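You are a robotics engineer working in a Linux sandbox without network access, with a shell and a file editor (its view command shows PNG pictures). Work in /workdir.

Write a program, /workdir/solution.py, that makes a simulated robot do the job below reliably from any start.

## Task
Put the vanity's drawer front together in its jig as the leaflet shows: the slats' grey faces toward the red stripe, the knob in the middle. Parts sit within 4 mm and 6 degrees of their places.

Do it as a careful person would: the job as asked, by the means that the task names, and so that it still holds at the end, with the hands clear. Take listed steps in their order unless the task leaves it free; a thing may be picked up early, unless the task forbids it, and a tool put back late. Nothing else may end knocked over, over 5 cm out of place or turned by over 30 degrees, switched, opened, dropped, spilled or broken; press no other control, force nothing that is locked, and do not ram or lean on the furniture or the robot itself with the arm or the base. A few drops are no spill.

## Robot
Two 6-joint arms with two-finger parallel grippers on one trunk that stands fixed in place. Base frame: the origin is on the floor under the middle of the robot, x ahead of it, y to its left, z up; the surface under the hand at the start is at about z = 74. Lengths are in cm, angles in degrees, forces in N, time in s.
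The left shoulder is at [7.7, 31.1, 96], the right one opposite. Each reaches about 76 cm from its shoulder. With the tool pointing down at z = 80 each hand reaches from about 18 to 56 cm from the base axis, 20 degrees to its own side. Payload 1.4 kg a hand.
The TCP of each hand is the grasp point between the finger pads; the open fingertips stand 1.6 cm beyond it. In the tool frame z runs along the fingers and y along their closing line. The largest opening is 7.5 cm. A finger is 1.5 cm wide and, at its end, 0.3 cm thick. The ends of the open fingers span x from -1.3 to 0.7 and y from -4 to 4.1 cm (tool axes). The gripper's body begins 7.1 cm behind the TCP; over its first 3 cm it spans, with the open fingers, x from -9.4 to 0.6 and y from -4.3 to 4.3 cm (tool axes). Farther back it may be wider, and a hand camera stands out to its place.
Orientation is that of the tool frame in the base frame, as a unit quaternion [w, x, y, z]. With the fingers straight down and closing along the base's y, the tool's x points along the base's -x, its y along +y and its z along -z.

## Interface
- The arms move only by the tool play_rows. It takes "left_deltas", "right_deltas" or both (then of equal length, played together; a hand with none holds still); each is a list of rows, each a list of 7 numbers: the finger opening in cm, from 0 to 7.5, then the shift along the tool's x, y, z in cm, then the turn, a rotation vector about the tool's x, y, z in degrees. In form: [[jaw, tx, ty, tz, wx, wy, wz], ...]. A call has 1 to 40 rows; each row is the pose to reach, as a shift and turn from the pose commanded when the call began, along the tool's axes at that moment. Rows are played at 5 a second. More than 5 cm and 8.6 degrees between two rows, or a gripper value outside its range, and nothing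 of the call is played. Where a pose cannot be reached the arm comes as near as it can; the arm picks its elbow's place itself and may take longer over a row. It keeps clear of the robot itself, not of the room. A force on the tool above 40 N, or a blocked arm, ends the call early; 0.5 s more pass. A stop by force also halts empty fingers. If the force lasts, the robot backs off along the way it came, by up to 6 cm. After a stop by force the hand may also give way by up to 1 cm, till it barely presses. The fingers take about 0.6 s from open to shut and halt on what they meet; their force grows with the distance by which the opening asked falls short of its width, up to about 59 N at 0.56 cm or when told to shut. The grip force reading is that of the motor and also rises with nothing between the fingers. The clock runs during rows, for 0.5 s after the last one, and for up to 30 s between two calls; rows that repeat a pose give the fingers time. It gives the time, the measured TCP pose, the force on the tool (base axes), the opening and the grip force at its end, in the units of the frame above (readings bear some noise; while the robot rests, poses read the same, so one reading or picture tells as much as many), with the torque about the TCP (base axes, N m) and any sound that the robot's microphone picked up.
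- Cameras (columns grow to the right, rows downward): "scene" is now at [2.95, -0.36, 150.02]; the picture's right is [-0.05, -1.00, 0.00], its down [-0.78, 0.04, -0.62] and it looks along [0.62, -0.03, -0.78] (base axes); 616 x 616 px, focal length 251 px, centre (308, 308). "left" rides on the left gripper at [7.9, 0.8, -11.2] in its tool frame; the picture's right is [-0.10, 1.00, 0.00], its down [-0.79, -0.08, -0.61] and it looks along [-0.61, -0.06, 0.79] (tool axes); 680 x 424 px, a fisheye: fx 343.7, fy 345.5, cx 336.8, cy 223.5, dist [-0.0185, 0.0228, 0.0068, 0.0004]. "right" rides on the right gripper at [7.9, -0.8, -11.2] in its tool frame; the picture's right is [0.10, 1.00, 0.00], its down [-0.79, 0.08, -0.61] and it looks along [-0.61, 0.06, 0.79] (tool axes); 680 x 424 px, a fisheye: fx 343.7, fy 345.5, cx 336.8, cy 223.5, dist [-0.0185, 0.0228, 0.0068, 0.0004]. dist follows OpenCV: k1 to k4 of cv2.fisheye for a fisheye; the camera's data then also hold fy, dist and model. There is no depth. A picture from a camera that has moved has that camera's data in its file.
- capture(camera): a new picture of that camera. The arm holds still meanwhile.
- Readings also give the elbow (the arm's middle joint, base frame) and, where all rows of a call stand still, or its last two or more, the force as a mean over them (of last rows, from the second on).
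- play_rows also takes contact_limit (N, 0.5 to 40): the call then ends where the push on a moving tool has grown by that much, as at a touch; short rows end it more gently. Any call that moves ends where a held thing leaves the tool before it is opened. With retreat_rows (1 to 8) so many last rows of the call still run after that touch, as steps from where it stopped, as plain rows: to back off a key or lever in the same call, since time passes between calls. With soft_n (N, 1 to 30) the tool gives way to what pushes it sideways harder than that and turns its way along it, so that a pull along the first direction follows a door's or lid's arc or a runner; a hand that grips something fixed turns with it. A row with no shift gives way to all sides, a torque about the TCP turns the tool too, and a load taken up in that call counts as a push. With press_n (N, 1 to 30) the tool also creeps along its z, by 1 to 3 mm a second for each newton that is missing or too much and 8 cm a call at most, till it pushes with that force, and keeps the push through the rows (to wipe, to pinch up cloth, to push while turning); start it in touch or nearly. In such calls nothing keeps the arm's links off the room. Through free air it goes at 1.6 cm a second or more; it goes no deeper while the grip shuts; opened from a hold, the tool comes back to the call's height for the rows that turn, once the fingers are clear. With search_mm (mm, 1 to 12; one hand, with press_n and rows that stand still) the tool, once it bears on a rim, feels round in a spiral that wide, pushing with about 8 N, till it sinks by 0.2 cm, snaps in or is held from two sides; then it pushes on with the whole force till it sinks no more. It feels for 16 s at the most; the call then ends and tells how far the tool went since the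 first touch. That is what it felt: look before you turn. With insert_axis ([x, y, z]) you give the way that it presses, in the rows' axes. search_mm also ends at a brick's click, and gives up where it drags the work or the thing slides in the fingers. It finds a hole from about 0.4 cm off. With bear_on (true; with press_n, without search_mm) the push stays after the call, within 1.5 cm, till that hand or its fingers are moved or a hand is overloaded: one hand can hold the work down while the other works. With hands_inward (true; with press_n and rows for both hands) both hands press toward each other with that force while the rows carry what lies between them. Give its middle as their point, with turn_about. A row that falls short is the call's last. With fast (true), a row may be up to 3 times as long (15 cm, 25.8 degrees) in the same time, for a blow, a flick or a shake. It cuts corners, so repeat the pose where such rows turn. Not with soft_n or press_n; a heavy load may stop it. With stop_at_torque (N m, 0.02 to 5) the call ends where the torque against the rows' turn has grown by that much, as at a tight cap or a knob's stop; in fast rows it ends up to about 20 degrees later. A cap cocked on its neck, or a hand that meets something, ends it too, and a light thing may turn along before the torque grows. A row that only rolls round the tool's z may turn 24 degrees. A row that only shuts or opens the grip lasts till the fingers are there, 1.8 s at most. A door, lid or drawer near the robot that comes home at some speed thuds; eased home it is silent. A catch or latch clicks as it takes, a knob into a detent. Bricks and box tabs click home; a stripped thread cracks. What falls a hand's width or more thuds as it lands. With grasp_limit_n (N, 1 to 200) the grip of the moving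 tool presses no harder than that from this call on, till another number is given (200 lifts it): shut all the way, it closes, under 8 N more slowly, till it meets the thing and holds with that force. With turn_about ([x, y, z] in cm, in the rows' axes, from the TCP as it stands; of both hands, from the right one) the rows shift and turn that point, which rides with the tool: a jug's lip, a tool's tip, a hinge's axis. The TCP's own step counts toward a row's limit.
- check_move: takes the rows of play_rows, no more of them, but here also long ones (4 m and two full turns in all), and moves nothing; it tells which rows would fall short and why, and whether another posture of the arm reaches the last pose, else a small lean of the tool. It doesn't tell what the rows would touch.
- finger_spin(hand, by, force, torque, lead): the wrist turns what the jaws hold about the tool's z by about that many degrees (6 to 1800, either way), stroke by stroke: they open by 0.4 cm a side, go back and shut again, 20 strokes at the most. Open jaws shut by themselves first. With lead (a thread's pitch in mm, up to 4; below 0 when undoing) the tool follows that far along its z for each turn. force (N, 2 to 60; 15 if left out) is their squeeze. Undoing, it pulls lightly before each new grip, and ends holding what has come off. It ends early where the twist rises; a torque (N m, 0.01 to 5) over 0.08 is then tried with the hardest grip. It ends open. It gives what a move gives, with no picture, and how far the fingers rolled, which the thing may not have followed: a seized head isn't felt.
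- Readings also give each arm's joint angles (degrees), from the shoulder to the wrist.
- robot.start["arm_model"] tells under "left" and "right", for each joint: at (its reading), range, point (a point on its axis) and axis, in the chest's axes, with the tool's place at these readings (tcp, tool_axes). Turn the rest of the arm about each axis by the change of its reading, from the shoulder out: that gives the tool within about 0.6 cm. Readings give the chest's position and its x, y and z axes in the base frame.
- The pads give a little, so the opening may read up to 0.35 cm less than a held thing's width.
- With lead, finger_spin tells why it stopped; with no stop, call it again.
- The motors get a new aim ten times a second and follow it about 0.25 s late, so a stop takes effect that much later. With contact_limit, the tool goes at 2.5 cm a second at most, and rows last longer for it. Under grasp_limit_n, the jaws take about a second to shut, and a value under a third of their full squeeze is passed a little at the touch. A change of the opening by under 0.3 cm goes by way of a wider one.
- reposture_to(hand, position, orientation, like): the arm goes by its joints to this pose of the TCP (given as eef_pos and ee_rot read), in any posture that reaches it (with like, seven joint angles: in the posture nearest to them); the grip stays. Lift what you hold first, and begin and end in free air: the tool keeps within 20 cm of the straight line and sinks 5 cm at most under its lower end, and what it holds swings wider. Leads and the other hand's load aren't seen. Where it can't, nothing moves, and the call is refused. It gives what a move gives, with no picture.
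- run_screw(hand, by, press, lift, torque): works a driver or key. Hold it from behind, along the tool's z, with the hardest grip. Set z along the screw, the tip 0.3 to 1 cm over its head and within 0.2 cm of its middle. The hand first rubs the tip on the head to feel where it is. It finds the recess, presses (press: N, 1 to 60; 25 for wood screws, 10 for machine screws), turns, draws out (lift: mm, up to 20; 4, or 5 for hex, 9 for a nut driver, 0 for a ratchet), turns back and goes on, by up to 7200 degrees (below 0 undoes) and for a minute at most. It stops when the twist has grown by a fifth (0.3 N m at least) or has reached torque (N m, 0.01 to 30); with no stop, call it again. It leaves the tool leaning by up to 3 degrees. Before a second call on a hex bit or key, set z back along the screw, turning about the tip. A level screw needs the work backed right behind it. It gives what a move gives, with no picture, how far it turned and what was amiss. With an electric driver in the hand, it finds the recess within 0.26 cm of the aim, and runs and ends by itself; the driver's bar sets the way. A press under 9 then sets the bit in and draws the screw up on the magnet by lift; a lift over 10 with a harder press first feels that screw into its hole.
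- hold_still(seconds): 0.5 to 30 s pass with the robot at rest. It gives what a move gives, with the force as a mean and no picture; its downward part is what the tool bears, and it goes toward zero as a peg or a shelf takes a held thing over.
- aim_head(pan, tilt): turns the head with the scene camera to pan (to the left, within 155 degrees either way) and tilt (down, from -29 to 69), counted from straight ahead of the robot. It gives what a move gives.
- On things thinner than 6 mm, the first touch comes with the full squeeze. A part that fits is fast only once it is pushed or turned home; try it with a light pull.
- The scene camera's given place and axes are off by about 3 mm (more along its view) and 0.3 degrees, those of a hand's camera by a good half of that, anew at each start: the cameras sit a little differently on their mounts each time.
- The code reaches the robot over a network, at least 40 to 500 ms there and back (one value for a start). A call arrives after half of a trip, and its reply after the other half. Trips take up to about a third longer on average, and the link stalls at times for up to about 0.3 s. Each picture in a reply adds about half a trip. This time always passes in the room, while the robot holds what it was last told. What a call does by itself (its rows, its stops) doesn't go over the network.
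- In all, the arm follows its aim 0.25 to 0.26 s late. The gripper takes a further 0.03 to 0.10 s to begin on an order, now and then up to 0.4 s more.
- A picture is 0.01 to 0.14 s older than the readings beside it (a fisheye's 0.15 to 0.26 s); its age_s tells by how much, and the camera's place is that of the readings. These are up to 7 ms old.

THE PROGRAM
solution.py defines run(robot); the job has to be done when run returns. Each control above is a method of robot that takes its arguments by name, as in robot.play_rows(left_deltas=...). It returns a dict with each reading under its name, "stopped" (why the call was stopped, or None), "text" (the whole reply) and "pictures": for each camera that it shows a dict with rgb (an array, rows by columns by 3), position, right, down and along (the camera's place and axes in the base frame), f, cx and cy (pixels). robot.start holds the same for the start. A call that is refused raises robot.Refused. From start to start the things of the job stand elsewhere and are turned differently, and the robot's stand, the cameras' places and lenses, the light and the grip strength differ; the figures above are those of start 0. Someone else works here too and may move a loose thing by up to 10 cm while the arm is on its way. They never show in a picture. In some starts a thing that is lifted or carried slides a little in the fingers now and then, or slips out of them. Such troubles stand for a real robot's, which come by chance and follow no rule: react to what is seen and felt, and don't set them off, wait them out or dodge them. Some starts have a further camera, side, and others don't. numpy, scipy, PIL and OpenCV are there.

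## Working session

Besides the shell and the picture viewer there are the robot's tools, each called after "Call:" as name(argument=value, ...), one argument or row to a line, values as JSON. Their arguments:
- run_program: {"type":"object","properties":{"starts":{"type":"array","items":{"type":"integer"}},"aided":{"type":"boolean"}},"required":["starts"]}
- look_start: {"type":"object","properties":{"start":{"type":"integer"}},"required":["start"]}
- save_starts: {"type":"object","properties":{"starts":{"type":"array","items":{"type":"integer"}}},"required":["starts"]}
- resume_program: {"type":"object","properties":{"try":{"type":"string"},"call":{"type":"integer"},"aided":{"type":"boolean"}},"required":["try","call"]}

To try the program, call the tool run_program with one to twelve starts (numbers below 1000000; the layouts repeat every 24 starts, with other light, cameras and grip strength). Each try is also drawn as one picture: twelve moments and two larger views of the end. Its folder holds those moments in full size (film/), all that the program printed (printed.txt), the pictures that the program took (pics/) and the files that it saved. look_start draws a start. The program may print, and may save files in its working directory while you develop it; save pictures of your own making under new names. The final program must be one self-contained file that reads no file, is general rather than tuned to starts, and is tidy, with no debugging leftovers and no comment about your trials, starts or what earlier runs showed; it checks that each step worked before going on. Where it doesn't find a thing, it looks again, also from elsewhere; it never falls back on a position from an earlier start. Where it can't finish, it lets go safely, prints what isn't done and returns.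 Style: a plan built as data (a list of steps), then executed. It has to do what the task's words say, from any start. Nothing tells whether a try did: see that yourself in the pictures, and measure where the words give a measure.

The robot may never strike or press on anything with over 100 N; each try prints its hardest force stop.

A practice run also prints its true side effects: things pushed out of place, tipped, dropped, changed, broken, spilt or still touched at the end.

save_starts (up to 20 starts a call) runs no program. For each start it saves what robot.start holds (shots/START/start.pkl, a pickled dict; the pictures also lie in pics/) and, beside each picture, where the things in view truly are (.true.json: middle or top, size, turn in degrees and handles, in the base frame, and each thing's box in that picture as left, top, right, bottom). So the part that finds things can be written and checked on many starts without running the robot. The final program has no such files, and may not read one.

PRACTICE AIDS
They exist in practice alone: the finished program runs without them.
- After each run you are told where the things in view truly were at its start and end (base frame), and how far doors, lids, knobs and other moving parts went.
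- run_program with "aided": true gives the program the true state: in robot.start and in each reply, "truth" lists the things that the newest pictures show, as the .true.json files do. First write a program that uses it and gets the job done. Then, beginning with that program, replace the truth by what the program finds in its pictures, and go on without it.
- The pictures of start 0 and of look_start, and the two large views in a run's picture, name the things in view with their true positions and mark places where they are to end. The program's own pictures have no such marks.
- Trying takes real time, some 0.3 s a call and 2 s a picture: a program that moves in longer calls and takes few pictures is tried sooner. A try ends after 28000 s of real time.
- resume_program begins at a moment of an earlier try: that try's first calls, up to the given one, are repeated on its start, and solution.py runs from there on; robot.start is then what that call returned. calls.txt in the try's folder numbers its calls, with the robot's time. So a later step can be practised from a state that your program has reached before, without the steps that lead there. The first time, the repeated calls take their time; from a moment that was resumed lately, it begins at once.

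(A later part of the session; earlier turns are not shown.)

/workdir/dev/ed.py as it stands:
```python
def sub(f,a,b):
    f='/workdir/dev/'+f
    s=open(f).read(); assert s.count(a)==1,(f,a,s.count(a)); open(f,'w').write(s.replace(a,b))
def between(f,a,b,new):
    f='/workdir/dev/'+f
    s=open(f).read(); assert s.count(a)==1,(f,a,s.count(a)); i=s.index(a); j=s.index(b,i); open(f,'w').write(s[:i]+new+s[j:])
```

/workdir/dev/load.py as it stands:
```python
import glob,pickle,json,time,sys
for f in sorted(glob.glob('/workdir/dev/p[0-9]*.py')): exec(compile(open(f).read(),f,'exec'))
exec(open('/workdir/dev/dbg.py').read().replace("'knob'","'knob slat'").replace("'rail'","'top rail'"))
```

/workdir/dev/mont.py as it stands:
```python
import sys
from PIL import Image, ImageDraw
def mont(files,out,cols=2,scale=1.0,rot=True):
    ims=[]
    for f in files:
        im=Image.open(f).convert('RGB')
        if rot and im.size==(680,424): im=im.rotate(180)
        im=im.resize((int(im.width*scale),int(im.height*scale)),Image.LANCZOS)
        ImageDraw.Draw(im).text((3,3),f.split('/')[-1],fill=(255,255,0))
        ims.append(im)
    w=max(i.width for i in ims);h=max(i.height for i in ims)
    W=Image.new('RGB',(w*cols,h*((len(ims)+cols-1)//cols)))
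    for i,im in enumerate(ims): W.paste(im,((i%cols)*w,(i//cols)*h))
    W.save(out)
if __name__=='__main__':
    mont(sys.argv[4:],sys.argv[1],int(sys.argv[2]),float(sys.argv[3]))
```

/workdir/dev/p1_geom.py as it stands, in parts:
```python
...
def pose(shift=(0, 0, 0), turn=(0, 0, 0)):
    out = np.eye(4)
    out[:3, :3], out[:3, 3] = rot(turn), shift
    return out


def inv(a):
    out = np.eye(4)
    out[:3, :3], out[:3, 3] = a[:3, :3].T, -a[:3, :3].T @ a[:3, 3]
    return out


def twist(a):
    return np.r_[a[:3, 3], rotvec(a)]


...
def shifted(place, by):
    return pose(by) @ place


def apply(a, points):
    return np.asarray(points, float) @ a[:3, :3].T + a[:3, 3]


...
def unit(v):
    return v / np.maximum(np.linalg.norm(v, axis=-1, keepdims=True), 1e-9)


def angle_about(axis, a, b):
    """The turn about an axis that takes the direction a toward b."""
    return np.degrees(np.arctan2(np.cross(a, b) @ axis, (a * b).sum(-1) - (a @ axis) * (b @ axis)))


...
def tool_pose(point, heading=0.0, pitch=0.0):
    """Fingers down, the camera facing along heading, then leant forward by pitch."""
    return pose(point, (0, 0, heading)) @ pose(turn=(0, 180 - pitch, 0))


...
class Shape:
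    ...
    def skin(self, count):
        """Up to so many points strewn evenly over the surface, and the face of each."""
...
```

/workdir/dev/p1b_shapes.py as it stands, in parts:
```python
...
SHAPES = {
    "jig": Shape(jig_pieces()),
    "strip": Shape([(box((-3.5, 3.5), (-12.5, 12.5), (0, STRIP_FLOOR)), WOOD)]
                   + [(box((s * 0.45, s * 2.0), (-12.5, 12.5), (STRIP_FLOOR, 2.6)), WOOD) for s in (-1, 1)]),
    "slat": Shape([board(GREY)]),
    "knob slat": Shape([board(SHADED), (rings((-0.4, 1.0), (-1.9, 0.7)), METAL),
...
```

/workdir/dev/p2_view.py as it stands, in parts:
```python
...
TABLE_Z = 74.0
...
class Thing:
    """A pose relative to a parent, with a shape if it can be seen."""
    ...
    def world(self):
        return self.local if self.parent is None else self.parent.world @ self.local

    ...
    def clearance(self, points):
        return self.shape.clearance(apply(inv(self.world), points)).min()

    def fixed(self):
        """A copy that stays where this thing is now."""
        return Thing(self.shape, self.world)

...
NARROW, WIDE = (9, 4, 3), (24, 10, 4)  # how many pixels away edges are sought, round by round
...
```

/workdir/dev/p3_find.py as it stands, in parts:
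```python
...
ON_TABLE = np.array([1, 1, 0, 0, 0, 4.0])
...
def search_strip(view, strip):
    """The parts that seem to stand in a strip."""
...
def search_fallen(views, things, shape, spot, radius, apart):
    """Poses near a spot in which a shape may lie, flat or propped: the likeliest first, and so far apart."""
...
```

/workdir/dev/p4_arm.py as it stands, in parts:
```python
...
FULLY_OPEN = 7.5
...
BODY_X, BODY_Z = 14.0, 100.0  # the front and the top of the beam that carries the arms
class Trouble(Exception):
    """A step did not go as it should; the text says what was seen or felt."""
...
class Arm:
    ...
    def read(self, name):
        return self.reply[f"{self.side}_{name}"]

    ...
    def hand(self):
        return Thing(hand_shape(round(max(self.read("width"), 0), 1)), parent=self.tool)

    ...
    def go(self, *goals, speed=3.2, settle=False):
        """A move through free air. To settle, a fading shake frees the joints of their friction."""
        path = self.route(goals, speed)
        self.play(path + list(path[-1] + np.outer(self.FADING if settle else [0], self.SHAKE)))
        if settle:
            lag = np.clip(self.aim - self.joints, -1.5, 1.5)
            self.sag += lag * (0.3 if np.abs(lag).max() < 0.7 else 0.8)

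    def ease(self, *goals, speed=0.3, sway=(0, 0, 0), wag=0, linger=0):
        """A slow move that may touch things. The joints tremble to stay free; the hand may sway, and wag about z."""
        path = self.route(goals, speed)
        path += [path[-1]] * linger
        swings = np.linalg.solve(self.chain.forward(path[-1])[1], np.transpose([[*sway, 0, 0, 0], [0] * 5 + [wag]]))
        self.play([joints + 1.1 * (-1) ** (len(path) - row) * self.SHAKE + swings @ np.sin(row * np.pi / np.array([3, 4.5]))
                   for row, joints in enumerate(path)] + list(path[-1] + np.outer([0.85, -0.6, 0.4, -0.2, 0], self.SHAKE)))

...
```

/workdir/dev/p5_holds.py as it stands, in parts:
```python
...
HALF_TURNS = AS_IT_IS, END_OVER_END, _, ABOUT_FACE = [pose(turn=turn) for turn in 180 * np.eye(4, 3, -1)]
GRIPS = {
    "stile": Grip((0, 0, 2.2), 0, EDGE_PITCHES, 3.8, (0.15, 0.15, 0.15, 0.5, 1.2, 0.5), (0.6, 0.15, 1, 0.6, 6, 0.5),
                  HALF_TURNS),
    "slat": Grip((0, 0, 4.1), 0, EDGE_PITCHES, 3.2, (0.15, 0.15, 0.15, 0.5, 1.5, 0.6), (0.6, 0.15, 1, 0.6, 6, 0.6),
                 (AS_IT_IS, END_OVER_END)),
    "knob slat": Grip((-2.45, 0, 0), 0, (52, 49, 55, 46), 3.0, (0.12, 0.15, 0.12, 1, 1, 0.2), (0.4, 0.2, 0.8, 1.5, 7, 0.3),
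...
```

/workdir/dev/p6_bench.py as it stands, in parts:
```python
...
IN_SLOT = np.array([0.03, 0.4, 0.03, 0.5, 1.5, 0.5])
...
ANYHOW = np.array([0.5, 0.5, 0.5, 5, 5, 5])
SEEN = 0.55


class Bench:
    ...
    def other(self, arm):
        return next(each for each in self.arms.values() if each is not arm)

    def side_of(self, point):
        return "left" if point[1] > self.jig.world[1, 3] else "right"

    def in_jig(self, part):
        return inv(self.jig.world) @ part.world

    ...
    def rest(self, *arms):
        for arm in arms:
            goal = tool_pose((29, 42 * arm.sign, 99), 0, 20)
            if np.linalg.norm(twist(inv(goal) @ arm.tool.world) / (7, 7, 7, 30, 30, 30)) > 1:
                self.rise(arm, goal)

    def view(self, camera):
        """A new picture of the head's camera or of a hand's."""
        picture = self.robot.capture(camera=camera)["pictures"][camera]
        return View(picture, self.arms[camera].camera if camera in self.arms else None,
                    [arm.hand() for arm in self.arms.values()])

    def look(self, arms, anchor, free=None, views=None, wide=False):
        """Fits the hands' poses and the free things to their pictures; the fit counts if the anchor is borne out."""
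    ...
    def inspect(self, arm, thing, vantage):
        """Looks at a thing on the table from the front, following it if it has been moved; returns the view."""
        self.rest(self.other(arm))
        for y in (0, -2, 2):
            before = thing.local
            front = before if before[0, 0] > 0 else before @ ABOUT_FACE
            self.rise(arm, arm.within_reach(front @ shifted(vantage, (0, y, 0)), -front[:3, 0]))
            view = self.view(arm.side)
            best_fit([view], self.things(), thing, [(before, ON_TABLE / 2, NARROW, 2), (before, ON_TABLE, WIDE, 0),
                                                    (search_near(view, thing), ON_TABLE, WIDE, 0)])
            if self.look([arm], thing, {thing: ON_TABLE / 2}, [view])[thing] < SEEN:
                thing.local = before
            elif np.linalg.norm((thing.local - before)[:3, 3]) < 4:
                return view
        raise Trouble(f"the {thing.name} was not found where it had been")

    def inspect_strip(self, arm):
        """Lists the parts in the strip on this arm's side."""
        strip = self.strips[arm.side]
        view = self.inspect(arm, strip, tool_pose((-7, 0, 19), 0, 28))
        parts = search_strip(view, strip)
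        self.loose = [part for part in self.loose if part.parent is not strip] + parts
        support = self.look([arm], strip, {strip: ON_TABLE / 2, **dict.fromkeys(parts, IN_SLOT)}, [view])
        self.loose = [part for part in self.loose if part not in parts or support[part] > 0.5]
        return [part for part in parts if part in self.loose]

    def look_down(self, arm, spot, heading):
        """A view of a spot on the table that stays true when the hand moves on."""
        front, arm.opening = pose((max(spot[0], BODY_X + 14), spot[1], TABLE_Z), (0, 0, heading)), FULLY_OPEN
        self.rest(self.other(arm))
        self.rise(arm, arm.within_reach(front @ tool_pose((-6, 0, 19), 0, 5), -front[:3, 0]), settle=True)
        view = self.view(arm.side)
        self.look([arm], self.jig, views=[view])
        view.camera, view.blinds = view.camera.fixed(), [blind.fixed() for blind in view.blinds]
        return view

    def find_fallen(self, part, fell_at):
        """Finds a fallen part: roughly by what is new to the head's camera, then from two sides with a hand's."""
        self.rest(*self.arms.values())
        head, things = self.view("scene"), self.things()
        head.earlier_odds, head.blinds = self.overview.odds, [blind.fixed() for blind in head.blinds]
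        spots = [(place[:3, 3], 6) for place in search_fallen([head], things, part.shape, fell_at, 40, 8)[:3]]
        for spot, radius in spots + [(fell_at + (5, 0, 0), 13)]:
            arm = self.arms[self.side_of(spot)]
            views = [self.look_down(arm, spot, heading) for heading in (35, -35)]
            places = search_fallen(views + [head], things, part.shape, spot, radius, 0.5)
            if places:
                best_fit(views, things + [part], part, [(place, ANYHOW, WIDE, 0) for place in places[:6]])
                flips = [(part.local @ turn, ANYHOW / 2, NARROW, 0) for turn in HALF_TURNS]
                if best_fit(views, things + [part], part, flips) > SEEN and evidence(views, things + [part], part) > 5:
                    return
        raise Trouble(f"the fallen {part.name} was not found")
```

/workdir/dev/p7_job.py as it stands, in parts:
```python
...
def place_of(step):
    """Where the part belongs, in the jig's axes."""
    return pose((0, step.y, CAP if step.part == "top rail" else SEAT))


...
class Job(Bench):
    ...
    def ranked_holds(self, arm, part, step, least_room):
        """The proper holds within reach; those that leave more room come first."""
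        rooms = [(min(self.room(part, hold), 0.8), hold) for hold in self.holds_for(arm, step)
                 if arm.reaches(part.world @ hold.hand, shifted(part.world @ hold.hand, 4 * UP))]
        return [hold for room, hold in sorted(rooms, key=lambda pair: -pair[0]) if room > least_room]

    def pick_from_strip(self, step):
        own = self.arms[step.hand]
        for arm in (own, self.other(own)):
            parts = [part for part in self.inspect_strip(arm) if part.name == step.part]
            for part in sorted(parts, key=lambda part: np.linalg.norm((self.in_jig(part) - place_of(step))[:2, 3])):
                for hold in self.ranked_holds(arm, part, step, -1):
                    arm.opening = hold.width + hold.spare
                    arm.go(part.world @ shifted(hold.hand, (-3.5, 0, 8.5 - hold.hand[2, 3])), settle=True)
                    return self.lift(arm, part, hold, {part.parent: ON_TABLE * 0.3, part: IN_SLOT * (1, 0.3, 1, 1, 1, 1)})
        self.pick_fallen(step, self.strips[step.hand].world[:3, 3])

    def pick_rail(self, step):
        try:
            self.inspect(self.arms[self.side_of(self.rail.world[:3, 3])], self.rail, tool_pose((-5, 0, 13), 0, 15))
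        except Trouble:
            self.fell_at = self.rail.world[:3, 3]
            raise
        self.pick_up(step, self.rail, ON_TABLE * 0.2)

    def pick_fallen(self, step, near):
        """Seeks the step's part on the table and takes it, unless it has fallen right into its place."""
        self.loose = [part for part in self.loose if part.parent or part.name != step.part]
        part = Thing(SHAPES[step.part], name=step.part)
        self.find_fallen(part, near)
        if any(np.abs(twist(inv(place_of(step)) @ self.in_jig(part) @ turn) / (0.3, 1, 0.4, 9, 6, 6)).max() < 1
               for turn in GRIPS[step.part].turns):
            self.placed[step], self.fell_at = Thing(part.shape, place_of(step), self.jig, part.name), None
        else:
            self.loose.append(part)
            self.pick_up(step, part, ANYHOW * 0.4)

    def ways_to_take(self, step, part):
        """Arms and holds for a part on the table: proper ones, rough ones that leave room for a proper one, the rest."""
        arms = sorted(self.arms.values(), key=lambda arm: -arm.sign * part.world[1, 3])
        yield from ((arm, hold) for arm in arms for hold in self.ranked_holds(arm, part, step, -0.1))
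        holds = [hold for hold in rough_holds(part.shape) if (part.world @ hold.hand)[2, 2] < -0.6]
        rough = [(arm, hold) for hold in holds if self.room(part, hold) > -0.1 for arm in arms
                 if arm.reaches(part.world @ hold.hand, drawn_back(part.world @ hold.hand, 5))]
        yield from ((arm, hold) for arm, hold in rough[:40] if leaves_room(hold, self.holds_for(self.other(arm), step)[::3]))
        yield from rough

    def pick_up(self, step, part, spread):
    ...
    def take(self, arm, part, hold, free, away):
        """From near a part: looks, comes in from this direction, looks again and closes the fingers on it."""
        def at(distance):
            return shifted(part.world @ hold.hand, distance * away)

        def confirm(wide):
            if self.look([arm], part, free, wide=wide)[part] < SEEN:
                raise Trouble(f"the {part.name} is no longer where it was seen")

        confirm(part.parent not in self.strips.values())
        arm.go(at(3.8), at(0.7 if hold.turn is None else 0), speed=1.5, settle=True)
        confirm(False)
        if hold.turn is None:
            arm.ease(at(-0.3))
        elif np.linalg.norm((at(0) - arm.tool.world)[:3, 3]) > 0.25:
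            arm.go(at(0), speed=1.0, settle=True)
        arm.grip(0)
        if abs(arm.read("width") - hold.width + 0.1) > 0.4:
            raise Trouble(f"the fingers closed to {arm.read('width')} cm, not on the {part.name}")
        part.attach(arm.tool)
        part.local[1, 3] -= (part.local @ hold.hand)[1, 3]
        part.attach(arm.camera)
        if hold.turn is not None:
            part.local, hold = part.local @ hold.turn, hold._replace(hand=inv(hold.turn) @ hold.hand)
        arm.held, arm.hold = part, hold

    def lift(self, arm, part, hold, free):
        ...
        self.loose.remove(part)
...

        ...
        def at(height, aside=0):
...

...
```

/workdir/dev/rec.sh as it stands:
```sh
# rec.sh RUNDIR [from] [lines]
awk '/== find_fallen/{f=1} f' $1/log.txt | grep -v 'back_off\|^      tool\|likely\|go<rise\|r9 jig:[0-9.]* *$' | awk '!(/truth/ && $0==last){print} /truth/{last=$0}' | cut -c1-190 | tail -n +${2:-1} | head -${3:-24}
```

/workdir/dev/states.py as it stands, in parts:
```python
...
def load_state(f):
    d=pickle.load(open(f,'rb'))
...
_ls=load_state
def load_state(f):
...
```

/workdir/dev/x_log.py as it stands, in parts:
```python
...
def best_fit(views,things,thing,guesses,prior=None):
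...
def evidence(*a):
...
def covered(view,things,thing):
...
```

View /workdir/v/a.png

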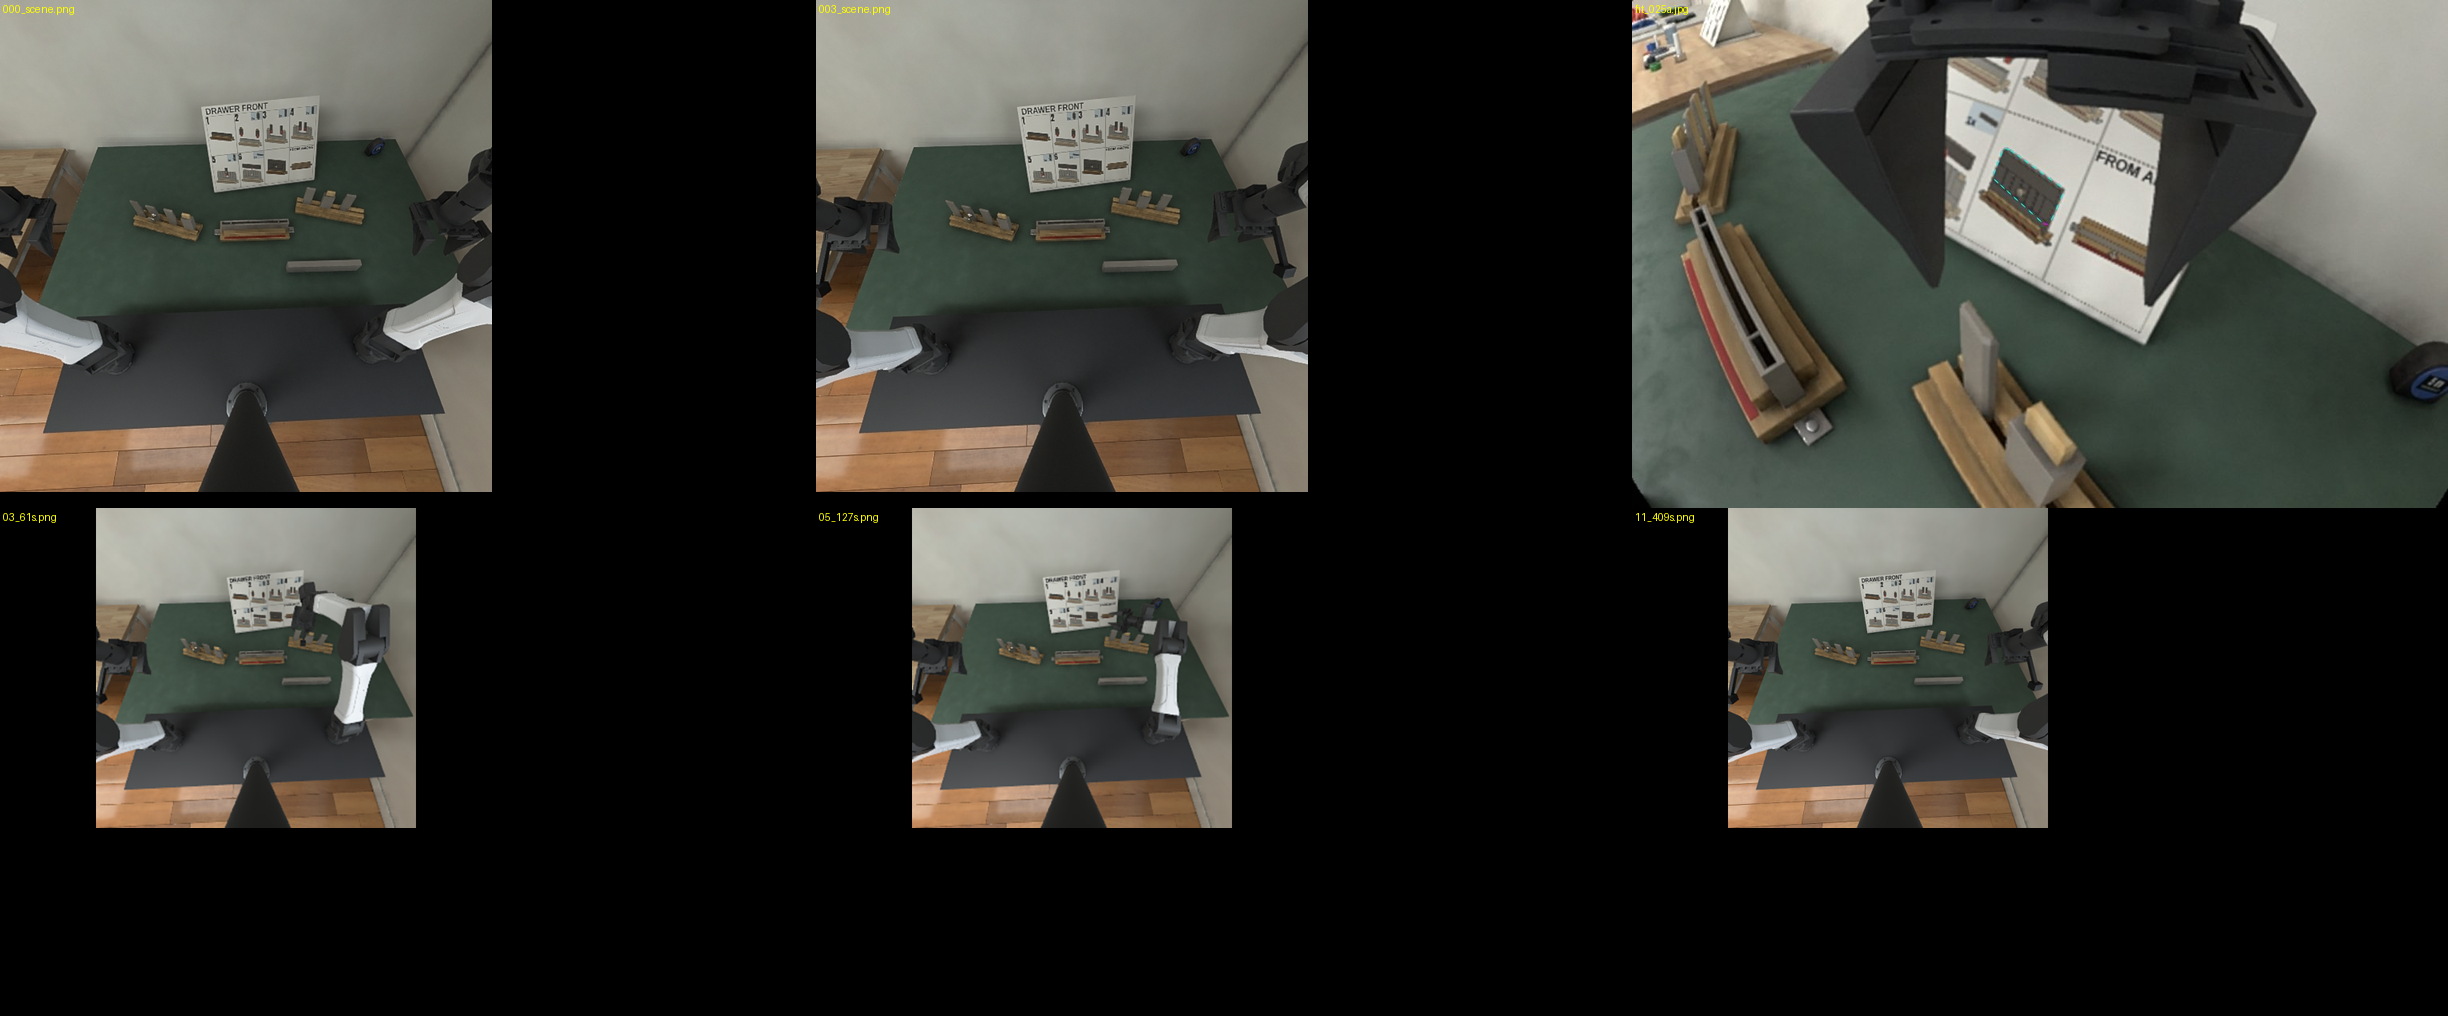

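```bash
cd /workdir; bash dev/rec.sh runs/019_start100 1 45
```

```text
== find_fallen [] 89s
   truth grrai [35.3, -30.6, 75.0] y30 t90
  fit#23 best [70 70 72 69 95 15] top rail:0.70
      top rail [  0.1   -0.67   0.16  -0.29 177.8    0.63]  at [  35.67  -30.75   75.07 -116.03  -31.25 -105.72]
  fit#24 best [92 67 67 92] top rail:0.70
      top rail [-0.01  0.    0.    0.02  0.15  0.03]  at [  35.68  -30.75   75.06 -115.87  -31.2  -105.83]
== pick_up [('top rail', 'right', 0.0)] 199s
   hold left [  1.09  -6.3   -0.    52.38 -90.73 -90.73] 4.5 2.2 rough tool z [ 0.18 -0.47 -0.86]
== take [] 250s
  fit#25 r24 jig:0.96 top rail:0.98
      top rail [ 0.09 -0.12 -0.1  -0.04  3.03  0.32]  at [  35.54  -30.7    75.16 -112.72  -29.98 -108.4 ]
 left go<take n17 t132.7 at [ 32.32 -24.98  77.02] err [ 0.02 -0.09  0.15] F[-0.6, 0.3, 1.1] w6.71 
  fit#26 r9 jig:0.87 top rail:0.98
      top rail [-0.05  0.03 -0.03  0.1   1.36 -0.17]  at [  35.52  -30.74   75.11 -111.24  -29.86 -109.64]
 left ease<take n9 t135.7 at [ 32.41 -25.45  76.23] err [-0.03 -0.04  0.29] F[0.2, -1.6, 0.0] w6.71 
 left grip<take n3 t137.2 at [ 32.41 -25.44  76.25] err [-0.03 -0.03  0.3 ] F[0.5, -2.5, 1.1] w4.44 
 left ease<lift n11 t140.1 at [ 32.09 -24.73  78.18] err [-0.33  0.71 -1.09] F[-0.9, 1.3, -1.5] w4.44 held [ -13.23  -24.95    2.81 -111.08  -27.38 -108.7 ] 
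== hand_over [('top rail', 'right', 0.0)] 264s
== refit_dangling [] 308s
   truth grrai [39.2, 0.6, 101.7] y75 t98
  fit#27 best [ 25 -30 -28 -30 -32 -32  25 -15 -22 -34 -50 -53] top rail:0.91
      top rail [-0.02  0.08 -0.05  0.85  0.17 -0.06]  in jig [  -8.58    5.81   27.81   -6.58  105.73 -116.82]
 right go<hand_over n51 t172.8 at [ 41.26  -6.03 105.4 ] err [-0.01 -0.07 -0.16] F[-0.1, 0.1, 0.1] w4.18 
   hold right [   0.      0.      1.   -114.04  114.04   24.24] 2.0 2.2 proper tool z [-0.2   0.83 -0.52]
== take [] 328s
  fit#28 r24 jig:0.96 top rail:0.96
      top rail [ 0.23  0.32  0.05  0.08  1.78 -0.04]  in jig [  -8.71    5.67   27.47   -4.8   106.72 -117.66]
 right go<take n18 t177.9 at [ 39.7   -0.23 101.69] err [0.   0.07 0.09] F[1.0, 0.9, 0.2] w4.18 
  fit#29 r9 jig:0.96 top rail:0.88
      top rail [ 0.11 -0.01  0.11 -0.1  -1.27  0.05]  in jig [  -8.78    5.53   27.46   -6.07  106.05 -117.01]
 right grip<take n3 t179.9 at [ 39.59  -0.28 101.63] err [-0.11  0.04  0.07] F[0.6, -0.9, -0.3] w1.97 
 left grip<hand_over n3 t181.2 at [ 37.04   0.68 108.46] err [-0.05  0.05  0.13] F[0.2, -1.6, 0.0] w6.65 
 left go<hand_over n6 t183.2 at [ 31.69  -0.89 110.65] err [0.06 0.17 0.52] F[0.6, 0.9, -1.5] w6.65 
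== approach [('top rail', 'right', 0.0)] 362s
   truth grrai [45.2, -4.9, 92.3] y179 t152
  fit#31 best [-107 -101  -85 -102  -95 -107] top rail:0.28
      top rail [-0.01  0.5  -0.89 13.99 -0.13 -0.42]  in jig [-2.82  0.31 17.55 13.4   0.31 -0.41]
!! TROUBLE in approach the held top rail could not be measured
== approach [('top rail', 'right', 0.0)] 397s
   truth grrai [45.4, -5.0, 92.2] y179 t152
  fit#33 best [-113 -106  -95 -113  -97 -109] top rail:0.23
      top rail [-0.09  0.18 -1.83  9.64 -0.28  0.34]  in jig [-2.68  0.02 16.49  8.95  0.08  0.25]
!! TROUBLE in approach the held top rail could not be measured
== approach [('top rail', 'right', 0.0)] 426s
   truth grrai [45.3, -5.0, 92.2] y179 t151
```

```bash
cd /workdir; cat > /tmp/e1.py <<'EOF'
exec(open('dev/ed.py').read())
s=open('dev/p3_find.py').read()
s+='''

def laid_flat(shape, place):
    """The poses near this one in which the shape lies flat on the table, each with a spread that keeps it so."""
    up = place[2, :3]
    for axis in (np.eye(3) * np.sign(up))[np.abs(up) > 0.45]:
        hinge = unit(np.cross(axis, up))
        flat = place @ pose(turn=hinge * angle_about(hinge, axis, up))
        yield (shifted(flat, (0, 0, TABLE_Z - apply(flat, shape.points)[:, 2].min())),
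               block_diag(flat[:3, :3].T, flat[:3, :3].T) * (0.6, 0.6, 0.08, 0.6, 0.6, 5))
'''
open('dev/p3_find.py','w').write(s)
EOF
python3 /tmp/e1.py
cat > dev/t_fall.py <<'EOF'
import sys
exec(open('dev/load.py').read());exec(open('dev/states.py').read())
def truth_of(f):
    import os,re
    L=open(os.path.dirname(f)+'/log.txt').read().splitlines(); n=int(f.split('_')[-2]); t=''
    for l in L:
        if 'truth' in l and len(l)>12: t=l
        if l.startswith(f'  fit#{n} '): break
    return t
for f in sys.argv[1:]:
    things,views,d=load_state(f)
    shape=SHAPES[d['kind']]; part=Thing(shape,name=d['kind'])
    places=search_fallen(views,things,shape,d['spot'],d['radius'],d['apart'])
    hv=[v for v in views if v.dist is not None]
    print(f,d['kind'],truth_of(f)[:150])
    if not places: continue
    for tag,g in (('free',[(p,ANYHOW,WIDE,0) for p in places[:6]]),('flat',[(q,s,WIDE,0) for p in places[:6] for q,s in laid_flat(shape,p)])):
        s1=best_fit(hv,things+[part],part,g)
        sp=ANYHOW/2
        s2=best_fit(hv,things+[part],part,[(part.local@t,sp,NARROW,0) if tag=='free' else (*next(laid_flat(shape,part.local@t)),NARROW,0) for t in HALF_TURNS])
        sk=apply(part.world,shape.skin(300)[0])
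        print('   ',tag,round(s2,2),round(evidence(hv,things+[part],part),1),part.world[:3,3],'up',part.world[2,:3],'low',round(sk[:,2].min()-74,2),'clr',round(min(t.clearance(sk) for t in things),2),'cov',[round(covered(v,things+[part],part),2) for v in hv],flush=True)
EOF
F=$(for d in runs/019_* runs/018_start131; do ls $d/state_*_fallen.pkl | head -2; done); echo $F | wc -w; A=$(echo $F | cut -d' ' -f1-11); B=$(echo $F | cut -d' ' -f12-); export OMP_NUM_THREADS=1 OPENBLAS_NUM_THREADS=1; time (python3 dev/t_fall.py $A > /tmp/a.txt & python3 dev/t_fall.py $B > /tmp/b.txt; wait); cat /tmp/a.txt /tmp/b.txt
```

```text
23
runs/019_start100/state_023_fallen.pkl top rail    truth grrai [35.3, -30.6, 75.0] y30 t90
    free 0.7 91.7 [ 35.68 -30.75  75.06] up [ 1.    0.   -0.09] low -0.16 clr 8.82 cov [np.float64(1.0), np.float64(1.0)]
    flat 0.72 87.2 [ 35.71 -30.75  75.03] up [-1.   -0.   -0.04] low -0.06 clr 8.92 cov [np.float64(1.0), np.float64(1.0)]
runs/019_start102/state_024_fallen.pkl slat 
    free 0.93 13.3 [ 73.63 -16.23  82.68] up [-0.39  0.91  0.14] low 6.61 clr 6.95 cov [np.float64(0.98), np.float64(0.98)]
    flat 0.44 -13.9 [ 72.75 -15.16  74.4 ] up [-1.  0.  0.] low 0.0 clr 6.83 cov [np.float64(0.0), np.float64(0.0)]
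runs/019_start102/state_030_fallen.pkl slat 
    free 0.88 14.6 [ 73.8  -16.13  82.5 ] up [-0.35 -0.93 -0.11] low 6.52 clr 7.13 cov [np.float64(0.98), np.float64(0.98)]
    flat 0.56 -11.8 [ 71.73 -15.83  75.52] up [-0.  1.  0.] low -0.09 clr 6.87 cov [np.float64(0.18), np.float64(0.41)]
runs/019_start103/state_024_fallen.pkl stile    truth drsti [50.7, 17.7, 75.3] y4 t95
    free 0.89 45.9 [50.46 17.07 75.12] up [ 1.   -0.01  0.09] low -0.14 clr -0.15 cov [np.float64(0.99), np.float64(0.99)]
    flat 0.9 38.4 [50.38 17.06 75.04] up [-1.    0.    0.02] low -0.02 clr -0.48 cov [np.float64(0.99), np.float64(0.99)]
runs/019_start103/state_035_fallen.pkl stile    truth drsti [39.4, -4.2, 75.9] y-67 t90
    free 0.86 52.8 [39.11 -4.89 75.9 ] up [-0. -1.  0.] low -0.01 clr 2.34 cov [np.float64(0.99), np.float64(0.97)]
    flat 0.86 52.8 [39.11 -4.89 75.9 ] up [-0.  1. -0.] low -0.0 clr 2.33 cov [np.float64(0.99), np.float64(0.97)]
runs/019_start104/state_024_fallen.pkl stile    truth drsti [51.9, -34.5, 80.1] y3 t26
    free 0.93 43.3 [ 51.39 -34.77  80.19] up [ 0.01  0.44 -0.9 ] low 1.31 clr -0.22 cov [np.float64(0.99), np.float64(0.98)]
    flat 0.41 -9.7 [ 53.05 -35.04  75.88] up [-0. -1.  0.] low -0.03 clr -0.64 cov [np.float64(0.97), np.float64(0.79)]
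runs/019_start104/state_038_fallen.pkl stile    truth drsti [44.4, -39.8, 75.9] y151 t90
    free 0.96 65.0 [ 43.91 -40.04  75.81] up [ 0.01 -1.   -0.01] low -0.11 clr 2.46 cov [np.float64(0.99), np.float64(0.97)]
    flat 0.96 64.6 [ 43.9  -40.04  75.84] up [ 0. -1. -0.] low -0.07 clr 2.47 cov [np.float64(0.99), np.float64(0.97)]
runs/019_start106/state_024_fallen.pkl slat    truth plsla [44.5, 20.9, 74.4] y246 t90
    free 0.9 45.1 [44.6  20.7  74.49] up [ 1.   -0.08  0.02] low -0.07 clr 1.46 cov [np.float64(0.99), np.float64(0.99)]
    flat 0.91 36.1 [44.62 20.69 74.46] up [ 1. -0. -0.] low 0.04 clr 1.33 cov [np.float64(0.99), np.float64(0.99)]
runs/019_start107/state_024_fallen.pkl slat    truth plsla [45.9, -25.8, 74.4] y93 t90
    free 0.95 51.1 [ 46.46 -25.76  74.33] up [0.98 0.18 0.01] low -0.36 clr 0.79 cov [np.float64(0.99), np.float64(0.99)]
    flat 0.95 41.7 [ 46.44 -25.76  74.4 ] up [ 1.  0. -0.] low -0.01 clr 0.84 cov [np.float64(0.99), np.float64(0.99)]
runs/019_start107/state_030_fallen.pkl slat    truth plsla [47.4, -25.6, 74.4] y93 t90
    free 0.98 38.3 [ 48.01 -25.62  74.38] up [ 1. -0. -0.] low -0.03 clr 0.71 cov [np.float64(0.99), np.float64(0.99)]
    flat 0.98 38.2 [ 48.   -25.62  74.39] up [ 1. -0.  0.] low -0.01 clr 0.65 cov [np.float64(0.99), np.float64(0.99)]
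runs/019_start108/state_024_fallen.pkl knob slat    truth knsla [42.0, 13.2, 75.5] y-75 t90
    free 0.95 49.0 [40.62 12.45 75.53] up [0.04 1.   0.03] low -0.2 clr 1.65 cov [np.float64(0.97), np.float64(0.0)]
    flat 0.95 46.6 [40.6  12.45 75.56] up [0.02 1.   0.01] low -0.06 clr 1.74 cov [np.float64(0.97), np.float64(0.0)]
runs/019_start108/state_029_fallen.pkl knob slat    truth knsla [42.0, 13.2, 75.5] y-75 t90
    free 0.96 51.3 [40.65 12.47 75.46] up [ 0.04 -1.   -0.01] low -0.2 clr 1.68 cov [np.float64(0.97), np.float64(0.0)]
    flat 0.96 48.8 [40.62 12.47 75.54] up [0.02 1.   0.  ] low -0.08 clr 1.74 cov [np.float64(0.97), np.float64(0.0)]
runs/019_start109/state_024_fallen.pkl knob slat    truth plsla [58.2, 45.9, 76.2] y163 t98 | knsla [62.1, 32.0, 76.4] y190 t83
    free 0.32 -10.4 [63.15 66.92 73.82] up [-0.99 -0.07 -0.14] low -1.27 clr 23.11 cov [np.float64(0.25), np.float64(0.97)]
    flat 0.37 -13.4 [61.83 66.64 74.35] up [-1. -0. -0.] low -0.06 clr 22.14 cov [np.float64(0.07), np.float64(0.92)]
runs/019_start109/state_028_fallen.pkl knob slat    truth plsla [58.2, 45.9, 76.2] y163 t98 | knsla [62.1, 32.0, 76.4] y190 t83
    free 0.97 48.9 [58.59 45.75 76.14] up [-0.03 -0.99 -0.1 ] low 0.07 clr -0.17 cov [np.float64(0.88), np.float64(0.96)]
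    flat 0.94 39.1 [58.77 45.58 75.74] up [-0.01 -1.   -0.  ] low 0.13 clr -0.45 cov [np.float64(0.89), np.float64(0.95)]
runs/019_start110/state_023_fallen.pkl top rail 
    free 0.82 80.2 [ 37.76 -15.1   79.98] up [ 0.66  0.08 -0.75] low 2.9 clr 3.69 cov [np.float64(0.98), np.float64(0.98)]
    flat 0.99 129.0 [ 39.2  -15.3   76.33] up [ 0.01 -0.    1.  ] low 0.04 clr 3.08 cov [np.float64(1.0), np.float64(1.0)]
runs/019_start110/state_028_fallen.pkl top rail 
    free 0.91 107.6 [ 39.3  -15.41  76.59] up [-0.8   0.06  0.6 ] low 0.01 clr 1.91 cov [np.float64(1.0), np.float64(1.0)]
    flat 0.99 128.5 [ 39.19 -15.31  76.35] up [-0.  0.  1.] low 0.07 clr 3.11 cov [np.float64(1.0), np.float64(1.0)]
runs/019_start111/state_024_fallen.pkl stile 
    free 0.94 46.4 [45.    5.87 80.3 ] up [-0.    0.01  1.  ] low 1.4 clr -0.03 cov [np.float64(0.98), np.float64(0.98)]
    flat 0.57 1.3 [45.66  6.41 79.06] up [ 0.03 -0.01 -1.  ] low 0.15 clr -0.78 cov [np.float64(0.98), np.float64(0.96)]
runs/019_start111/state_032_fallen.pkl stile    truth drsti [30.6, 20.0, 75.0] y147 t90
    free 0.9 64.8 [31.   20.06 75.16] up [ 1.    0.01 -0.01] low 0.13 clr 4.66 cov [np.float64(0.99), np.float64(0.99)]
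    flat 0.89 64.3 [31.02 20.06 75.1 ] up [-1. -0.  0.] low 0.1 clr 4.66 cov [np.float64(0.99), np.float64(0.99)]
runs/019_start112/state_024_fallen.pkl stile    truth drsti [46.3, -33.4, 75.0] y-34 t90
    free 0.94 60.9 [ 47.03 -33.47  75.07] up [-1.  0. -0.] low 0.07 clr 2.94 cov [np.float64(0.99), np.float64(0.99)]
    flat 0.94 60.9 [ 47.04 -33.47  75.05] up [-1. -0. -0.] low 0.05 clr 2.94 cov [np.float64(0.99), np.float64(0.99)]
runs/019_start112/state_038_fallen.pkl stile    truth drsti [35.3, -14.8, 75.0] y196 t90
    free 0.94 65.0 [ 35.93 -14.95  75.11] up [-1.   -0.04  0.01] low 0.03 clr 3.66 cov [np.float64(0.99), np.float64(0.99)]
    flat 0.92 67.0 [ 35.95 -14.95  75.07] up [-1. -0.  0.] low 0.06 clr 3.65 cov [np.float64(0.99), np.float64(0.99)]
runs/019_start113/state_024_fallen.pkl slat    truth plsla [38.0, -14.8, 74.4] y-89 t90
    free 0.98 64.3 [ 38.41 -15.21  74.24] up [-0.99  0.12  0.01] low -0.35 clr 2.38 cov [np.float64(0.99), np.float64(0.99)]
    flat 0.97 57.6 [ 38.39 -15.21  74.27] up [-1.    0.01  0.  ] low -0.16 clr 2.4 cov [np.float64(0.99), np.float64(0.99)]
runs/019_start113/state_035_fallen.pkl slat    truth plsla [39.5, -7.3, 74.4] y262 t90
    free 0.98 53.4 [39.95 -7.66 74.47] up [ 0.96  0.3  -0.  ] low -0.34 clr 2.34 cov [np.float64(0.99), np.float64(0.99)]
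    flat 0.74 32.3 [39.97 -7.67 74.48] up [ 1.  0. -0.] low 0.07 clr 2.31 cov [np.float64(0.99), np.float64(0.99)]
runs/018_start131/state_097_fallen.pkl top rail 
    free 0.88 75.2 [ 35.98 -30.57  76.52] up [ 0.01 -0.03  1.  ] low -0.07 clr 3.82 cov [np.float64(0.98), np.float64(0.99)]
    flat 0.77 55.3 [ 36.28 -29.79  76.3 ] up [ 0. -0.  1.] low -0.01 clr 3.61 cov [np.float64(0.94), np.float64(0.93)]
real	2m57.496s
user	4m27.085s
sys	1m0.740s
```

```bash
cd /workdir; cat > /tmp/e2.py <<'EOF'
exec(open('dev/ed.py').read())
s=open('dev/p6_bench.py').read()
i=s.index('    def find_fallen(')
s=s[:i]+'''    def fit_fallen(self, views, part, places):
        """Tells if the views bear out a part near one of these places: lying flat, unless something props it up."""
        things = self.things() + [part]
        best_fit(views, things, part, [(place, ANYHOW, WIDE, 0) for place in places])
        guesses = [(*flat, WIDE, 5) for place in [part.local, *places] for flat in laid_flat(part.shape, place)]
        skin = apply(part.world, part.shape.skin(300)[0])
        on_knob = part.name == "knob slat" and skin[:, 2].min() < TABLE_Z + 0.6
        if on_knob or min(thing.clearance(skin) for thing in self.things()) < 0.5:
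            guesses.append((part.local, ANYHOW / 2, NARROW, 0))
        best_fit(views, things, part, guesses)
        flips = [(part.local @ turn, ANYHOW / 8, NARROW, 0) for turn in HALF_TURNS]
        return best_fit(views, things, part, flips) > SEEN and evidence(views, things, part) > 5

    def find_fallen(self, part, near):
        """Seeks a fallen part: roughly by what is new to the head's camera, then from two sides with a hand's."""
        self.rest(*self.arms.values())
        head, things = self.view("scene"), self.things()
        head.earlier_odds, head.blinds = self.overview.odds, [blind.fixed() for blind in head.blinds]
        spots = [(place[:3, 3], 6) for place in search_fallen([head], things, part.shape, near, 40, 8)[:3]]
        for spot, radius in [(spot, radius) for spot, radius in spots if spot[0] < FAR_X] + [(near + (3, 0, 0), 13)]:
            arm = self.arms[self.side_of(spot)]
            views = [self.look_down(arm, spot, heading) for heading in (35, -35)]
            places = search_fallen(views + [head], things, part.shape, spot, radius, 0.5)
            if places and self.fit_fallen(views, part, places[:6]):
                return True
        return False
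'''
s=s.replace("SEEN = 0.55\n","SEEN = 0.55\nFAR_X = 70.0  # the hands take nothing from farther ahead\n")
open('dev/p6_bench.py','w').write(s)

sub('p7_job.py','''        self.pick_fallen(step, self.strips[step.hand].world[:3, 3])

''','''        self.pick_fallen(step, self.strips[step.hand].world[:3, 3])

''')
EOF
python3 /tmp/e2.py; grep -n "layouts" -r dev/*.py | head -3; python3 - <<'EOF'
import glob,json,numpy as np
xs=[]
for f in sorted(glob.glob('/workdir/shots/*/pics/000_scene.true.json'))[:24]:
    t=json.load(open(f)); t=t if isinstance(t,list) else t.get('things',t)
    print(f.split('/')[3],' | '.join(f"{x['name'][:8]} {np.round(x.get('centre',x.get('top',[0,0,0]))[:2]).astype(int).tolist()}" for x in t if x['name'] not in('plain slat','drawer stile','knob slat')))
EOF
```

```text
dev/t_find.py:19:pickle.dump(out,open('dev/layouts.pkl','wb'))
dev/t_holds.py:2:L=pickle.load(open('dev/layouts.pkl','rb'))
dev/t_reach.py:2:L=pickle.load(open('dev/layouts.pkl','rb'))
0 grooved  [34, -25] | slotted  [47, 26] | slotted  [54, -26]
1 grooved  [40, -30] | slotted  [47, 21] | slotted  [54, -38]
10 grooved  [44, -28] | slotted  [53, 24] | slotted  [59, -24]
11 grooved  [36, -31] | slotted  [56, -35]
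12 grooved  [36, -33] | slotted  [57, -37] | slotted  [56, 25]
13 grooved  [41, -39] | slotted  [53, 30] | slotted  [60, -30]
14 grooved  [35, -25] | slotted  [51, 29] | slotted  [58, -38]
15 grooved  [42, -31] | slotted  [45, 19] | slotted  [58, -35]
16 grooved  [35, -34] | slotted  [50, 30]
17 grooved  [34, -34] | slotted  [42, 24] | slotted  [55, -31]
18 grooved  [42, -37] | slotted  [52, -37] | slotted  [58, 25]
19 grooved  [40, -30] | slotted  [47, 25] | slotted  [59, -30]
2 grooved  [44, -31] | slotted  [44, 30]
20 grooved  [37, -36] | slotted  [45, 29] | slotted  [56, -34]
21 grooved  [38, -28] | slotted  [42, 28] | leaflet [70, 6] | slotted  [58, -32]
22 grooved  [34, -27] | slotted  [56, -33] | slotted  [54, 24]
23 grooved  [45, -39] | slotted  [49, 22]
3 grooved  [33, -23] | slotted  [54, 31]
4 grooved  [37, -31] | slotted  [44, 28] | slotted  [57, -40]
5 grooved  [36, -35] | slotted  [42, 20] | slotted  [60, -34]
6 grooved  [32, -27] | slotted  [56, -34] | slotted  [52, 27]
7 grooved  [38, -26] | slotted  [44, 26] | slotted  [52, -36]
8 grooved  [32, -35] | slotted  [52, -39]
9 grooved  [40, -30] | slotted  [49, 21] | slotted  [56, -30]
```

```bash
cd /workdir; cat > /tmp/e3.py <<'EOF'
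exec(open('dev/ed.py').read())
sub('p6_bench.py',"FAR_X = 70.0  # the hands take nothing from farther ahead\n","LOOK_X = (BODY_X + 14, 62.0)  # a hand looks down between these: clear of the robot's body and of the leaflet\n")
sub('p6_bench.py',"[(spot, radius) for spot, radius in spots if spot[0] < FAR_X] + [","spots + [")
sub('p6_bench.py',"""        front, arm.opening = pose((max(spot[0], BODY_X + 14), spot[1], TABLE_Z), (0, 0, heading)), FULLY_OPEN""",
"""        front, arm.opening = pose((np.clip(spot[0], *LOOK_X), spot[1], TABLE_Z), (0, 0, heading)), FULLY_OPEN""")

between('p7_job.py','    def pick_from_strip(','    def ways_to_take(','''    def pick_from_strip(self, step):
        own = self.arms[step.hand]
        for arm in (own, self.other(own)):
            parts = [part for part in self.inspect_strip(arm) if part.name == step.part]
            for part in sorted(parts, key=lambda part: np.linalg.norm((self.in_jig(part) - place_of(step))[:2, 3])):
                for hold in self.ranked_holds(arm, part, step, -1):
                    arm.opening = hold.width + hold.spare
                    arm.go(part.world @ shifted(hold.hand, (-3.5, 0, 8.5 - hold.hand[2, 3])), settle=True)
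                    return self.lift(arm, part, hold, {part.parent: ON_TABLE * 0.3, part: IN_SLOT * (1, 0.3, 1, 1, 1, 1)})
        if not self.pick_fallen(step, self.strips[step.hand].world[:3, 3]):
            raise Trouble(f"no {step.part} was found, in the strips or on the table")

    def pick_rail(self, step):
        spot = self.rail.world[:3, 3]
        if self.rail in self.loose and self.inspect(self.arms[self.side_of(spot)], self.rail, tool_pose((-5, 0, 13), 0, 15)):
            self.pick_up(step, self.rail, ON_TABLE * 0.2)
        elif not self.pick_fallen(step, spot if self.fell_at is None else self.fell_at):
            raise Trouble("the top rail was not found")

    def pick_fallen(self, step, near):
        """Seeks the step's part on the table and takes it, unless it has fallen right into its place; tells if found."""
        self.loose = [part for part in self.loose if part.parent or part.name != step.part]
        part = Thing(SHAPES[step.part], name=step.part)
        if not self.find_fallen(part, near):
            return False
        self.fell_at = part.world[:3, 3]
        if any(np.abs(twist(inv(place_of(step)) @ self.in_jig(part) @ turn) / (0.3, 1, 0.4, 9, 6, 6)).max() < 1
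               for turn in GRIPS[step.part].turns):
            self.placed[step], self.fell_at = Thing(part.shape, place_of(step), self.jig, part.name), None
        else:
            self.loose.append(part)
            self.pick_up(step, part, ANYHOW * 0.4)
        return True

''')
sub('p6_bench.py','''        """Looks at a thing on the table from the front, following it if it has been moved; returns the view."""''',
'''        """Looks at a thing on the table from the front, following it if it has been moved; returns the view or None."""''')
sub('p6_bench.py','''                return view
        raise Trouble(f"the {thing.name} was not found where it had been")
''','''                return view
        return None
''')
sub('p6_bench.py','''        parts = search_strip(view, strip)
''','''        if not view:
            raise Trouble(f"the {arm.side} strip was not found where it had been")
        parts = search_strip(view, strip)
''')
between('p7_job.py','''        def confirm(wide):''','''        if hold.turn is None:
            arm.ease(at(-0.3))''','''        view, in_strip = self.view(arm.side), part.parent in self.strips.values()
        if self.look([arm], part, free, [view], not in_strip)[part] < SEEN and (
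                in_strip or covered(view, self.things(), part) < 0.85):
            raise Trouble(f"the {part.name} is no longer where it was seen")
        arm.go(at(3.8), at(0.7 if hold.turn is None else 0), speed=1.5, settle=True)
        self.look([arm], part, free)
''')
EOF
python3 /tmp/e3.py; bash dev/rec.sh runs/019_start109 8 60 | grep -v "^== find\|truth" | cut -c1-170 | head -50
```

```text
  fit#26 r9 
  fit#28 best [49 25 24 49  2 26] knob slat:0.97
      knob slat [-0.24  0.29 -0.13 -2.57 -5.27  8.55]  at [ 58.58  45.73  76.15  84.01 -10.37 -14.74]
  fit#29 best [49 49  7  7] knob slat:0.97
      knob slat [  0.01  -0.01  -0.02 179.65   0.17   0.22]  at [ 58.59  45.75  76.14 -94.99  15.18 -10.8 ]
== pick_up [('knob slat', 'left', 0.0)] 287s
   hold left [ -0.    -2.1   -4.35 -54.34  54.34  77.6 ] 0.8 2.2 rough tool z [ 0.04  0.24 -0.97]
== take [] 322s
  fit#30 r24 knob slat:0.44
      knob slat [ 0.   -0.1   0.06  0.63  0.    0.  ]  at [ 58.61  45.81  76.23 -94.36  15.1  -10.87]
!! TROUBLE in take the knob slat is no longer where it was seen
!! TROUBLE in pick_up the knob slat is no longer where it was seen
  fit#31 r9 
  fit#33 best [46 44 44 37 44 44] knob slat:0.97
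      knob slat [ -0.4   -0.07   0.15   2.69  -5.63 -10.04]  at [  62.08   31.79   75.15  116.66   14.03 -129.45]
  fit#34 best [ 46  46 -12 -12] knob slat:0.95
      knob slat [ -0.01   0.    -0.   179.96  -2.12   0.25]  at [62.08 31.79 75.15 -4.75 95.9  11.41]
== pick_up [('knob slat', 'left', 0.0)] 380s
   hold left [-1.14  0.   -4.6   0.   60.    0.  ] 3.2 2.2 rough tool z [ 0.39  0.14 -0.91]
== take [] 408s
  fit#35 r24 knob slat:0.89
      knob slat [-0.03 -0.03 -0.03  0.38 -0.11 -1.45]  at [62.06 31.75 75.19 -5.67 95.72 10.  ]
 left go<take n18 t208.8 at [57.34 30.8  77.45] err [-0.06 -0.01  0.04] F[-1.1, -0.6, 0.1] w5.41 
  fit#36 r9 knob slat:0.83
      knob slat [ 0.05  0.02 -0.02 -0.19  0.49 -0.54]  at [62.03 31.76 75.14 -6.3  96.15  9.74]
 left ease<take n9 t212.4 at [57.97 31.02 76.84] err [0.19 0.06 0.34] F[-2.7, -0.6, 0.0] w5.41 
 left grip<take n3 t214.1 at [57.96 31.07 76.86] err [0.18 0.11 0.36] F[-1.1, 0.0, -0.3] w3.06 
 left ease<lift n11 t217.2 at [57.7  31.03 79.52] err [-0.25 -0.05 -0.33] F[-3.0, 0.3, -0.2] w3.06 held [13.71 37.18  3.77 -6.24 96.74  9.86] 
== hand_over [('knob slat', 'left', 0.0)] 422s
== refit_dangling [] 438s
  fit#37 best [  1   5   5   5   4   5   1  -2  -4 -13 -21 -23] knob slat:0.36
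      knob slat [-0.05  0.01  0.03  1.03  0.1   0.01]  in jig [ -7.6    9.89  32.08 -82.9  129.51 -61.12]
 right go<hand_over n40 t242.8 at [ 40.85  -4.24 102.47] err [-0.03 -0.04  0.03] F[-0.1, -0.5, -0.5] w5.39 
   hold right [   0.1     0.      4.35   -0.   -110.     -0.  ] 3.2 2.2 rough tool z [0.26 0.96 0.09]
== take [] 455s
  fit#38 r24 
      knob slat [0. 0. 0. 0. 0. 0.]  in jig [ -7.63   9.86  32.12 -83.33 130.32 -60.02]
!! TROUBLE in take the knob slat is no longer where it was seen
 right grip<hand_over n3 t244.9 at [ 40.86  -4.25 102.47] err [-0.02 -0.05  0.03] F[0.1, -0.8, -0.4] w7.53 
 right go<hand_over n6 t247.0 at [ 39.2  -10.96 101.78] err [ 0.13 -0.02 -0.05] F[0.2, -0.1, -0.1] w7.53 
!! TROUBLE in hand_over the knob slat is no longer where it was seen
== hand_over [('knob slat', 'left', 0.0)] 461s
== refit_dangling [] 477s
  fit#39 best [  0   5   5   5   4   7   0  -2  -4  -9 -22 -22] knob slat:0.84
      knob slat [ -1.08   0.26   0.09   1.24 -14.99  -0.3 ]  in jig [ -7.36  10.79  31.91 -85.4  118.55 -47.71]
!! TROUBLE in hand_over the right arm does not reach [ 42. -11.  99.]
== hand_over [('knob slat', 'left', 0.0)] 488s
== refit_dangling [] 510s
  fit#40 best [ 1  1  1  1  2 -5  2  2 -2  0  0 -5] knob slat:0.60
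      knob slat [-0.03 -0.06  0.02  0.89  0.03 -0.  ]  in jig [-11.31   5.94  32.82  65.69 -46.56 -66.57]
```

```bash
cd /workdir; python3 dev/mont.py v/a.png 3 0.6 runs/019_start109/fit_0{35,36,37,38,39,40,41,42,43}a.jpg
```

```text
(no output)
```

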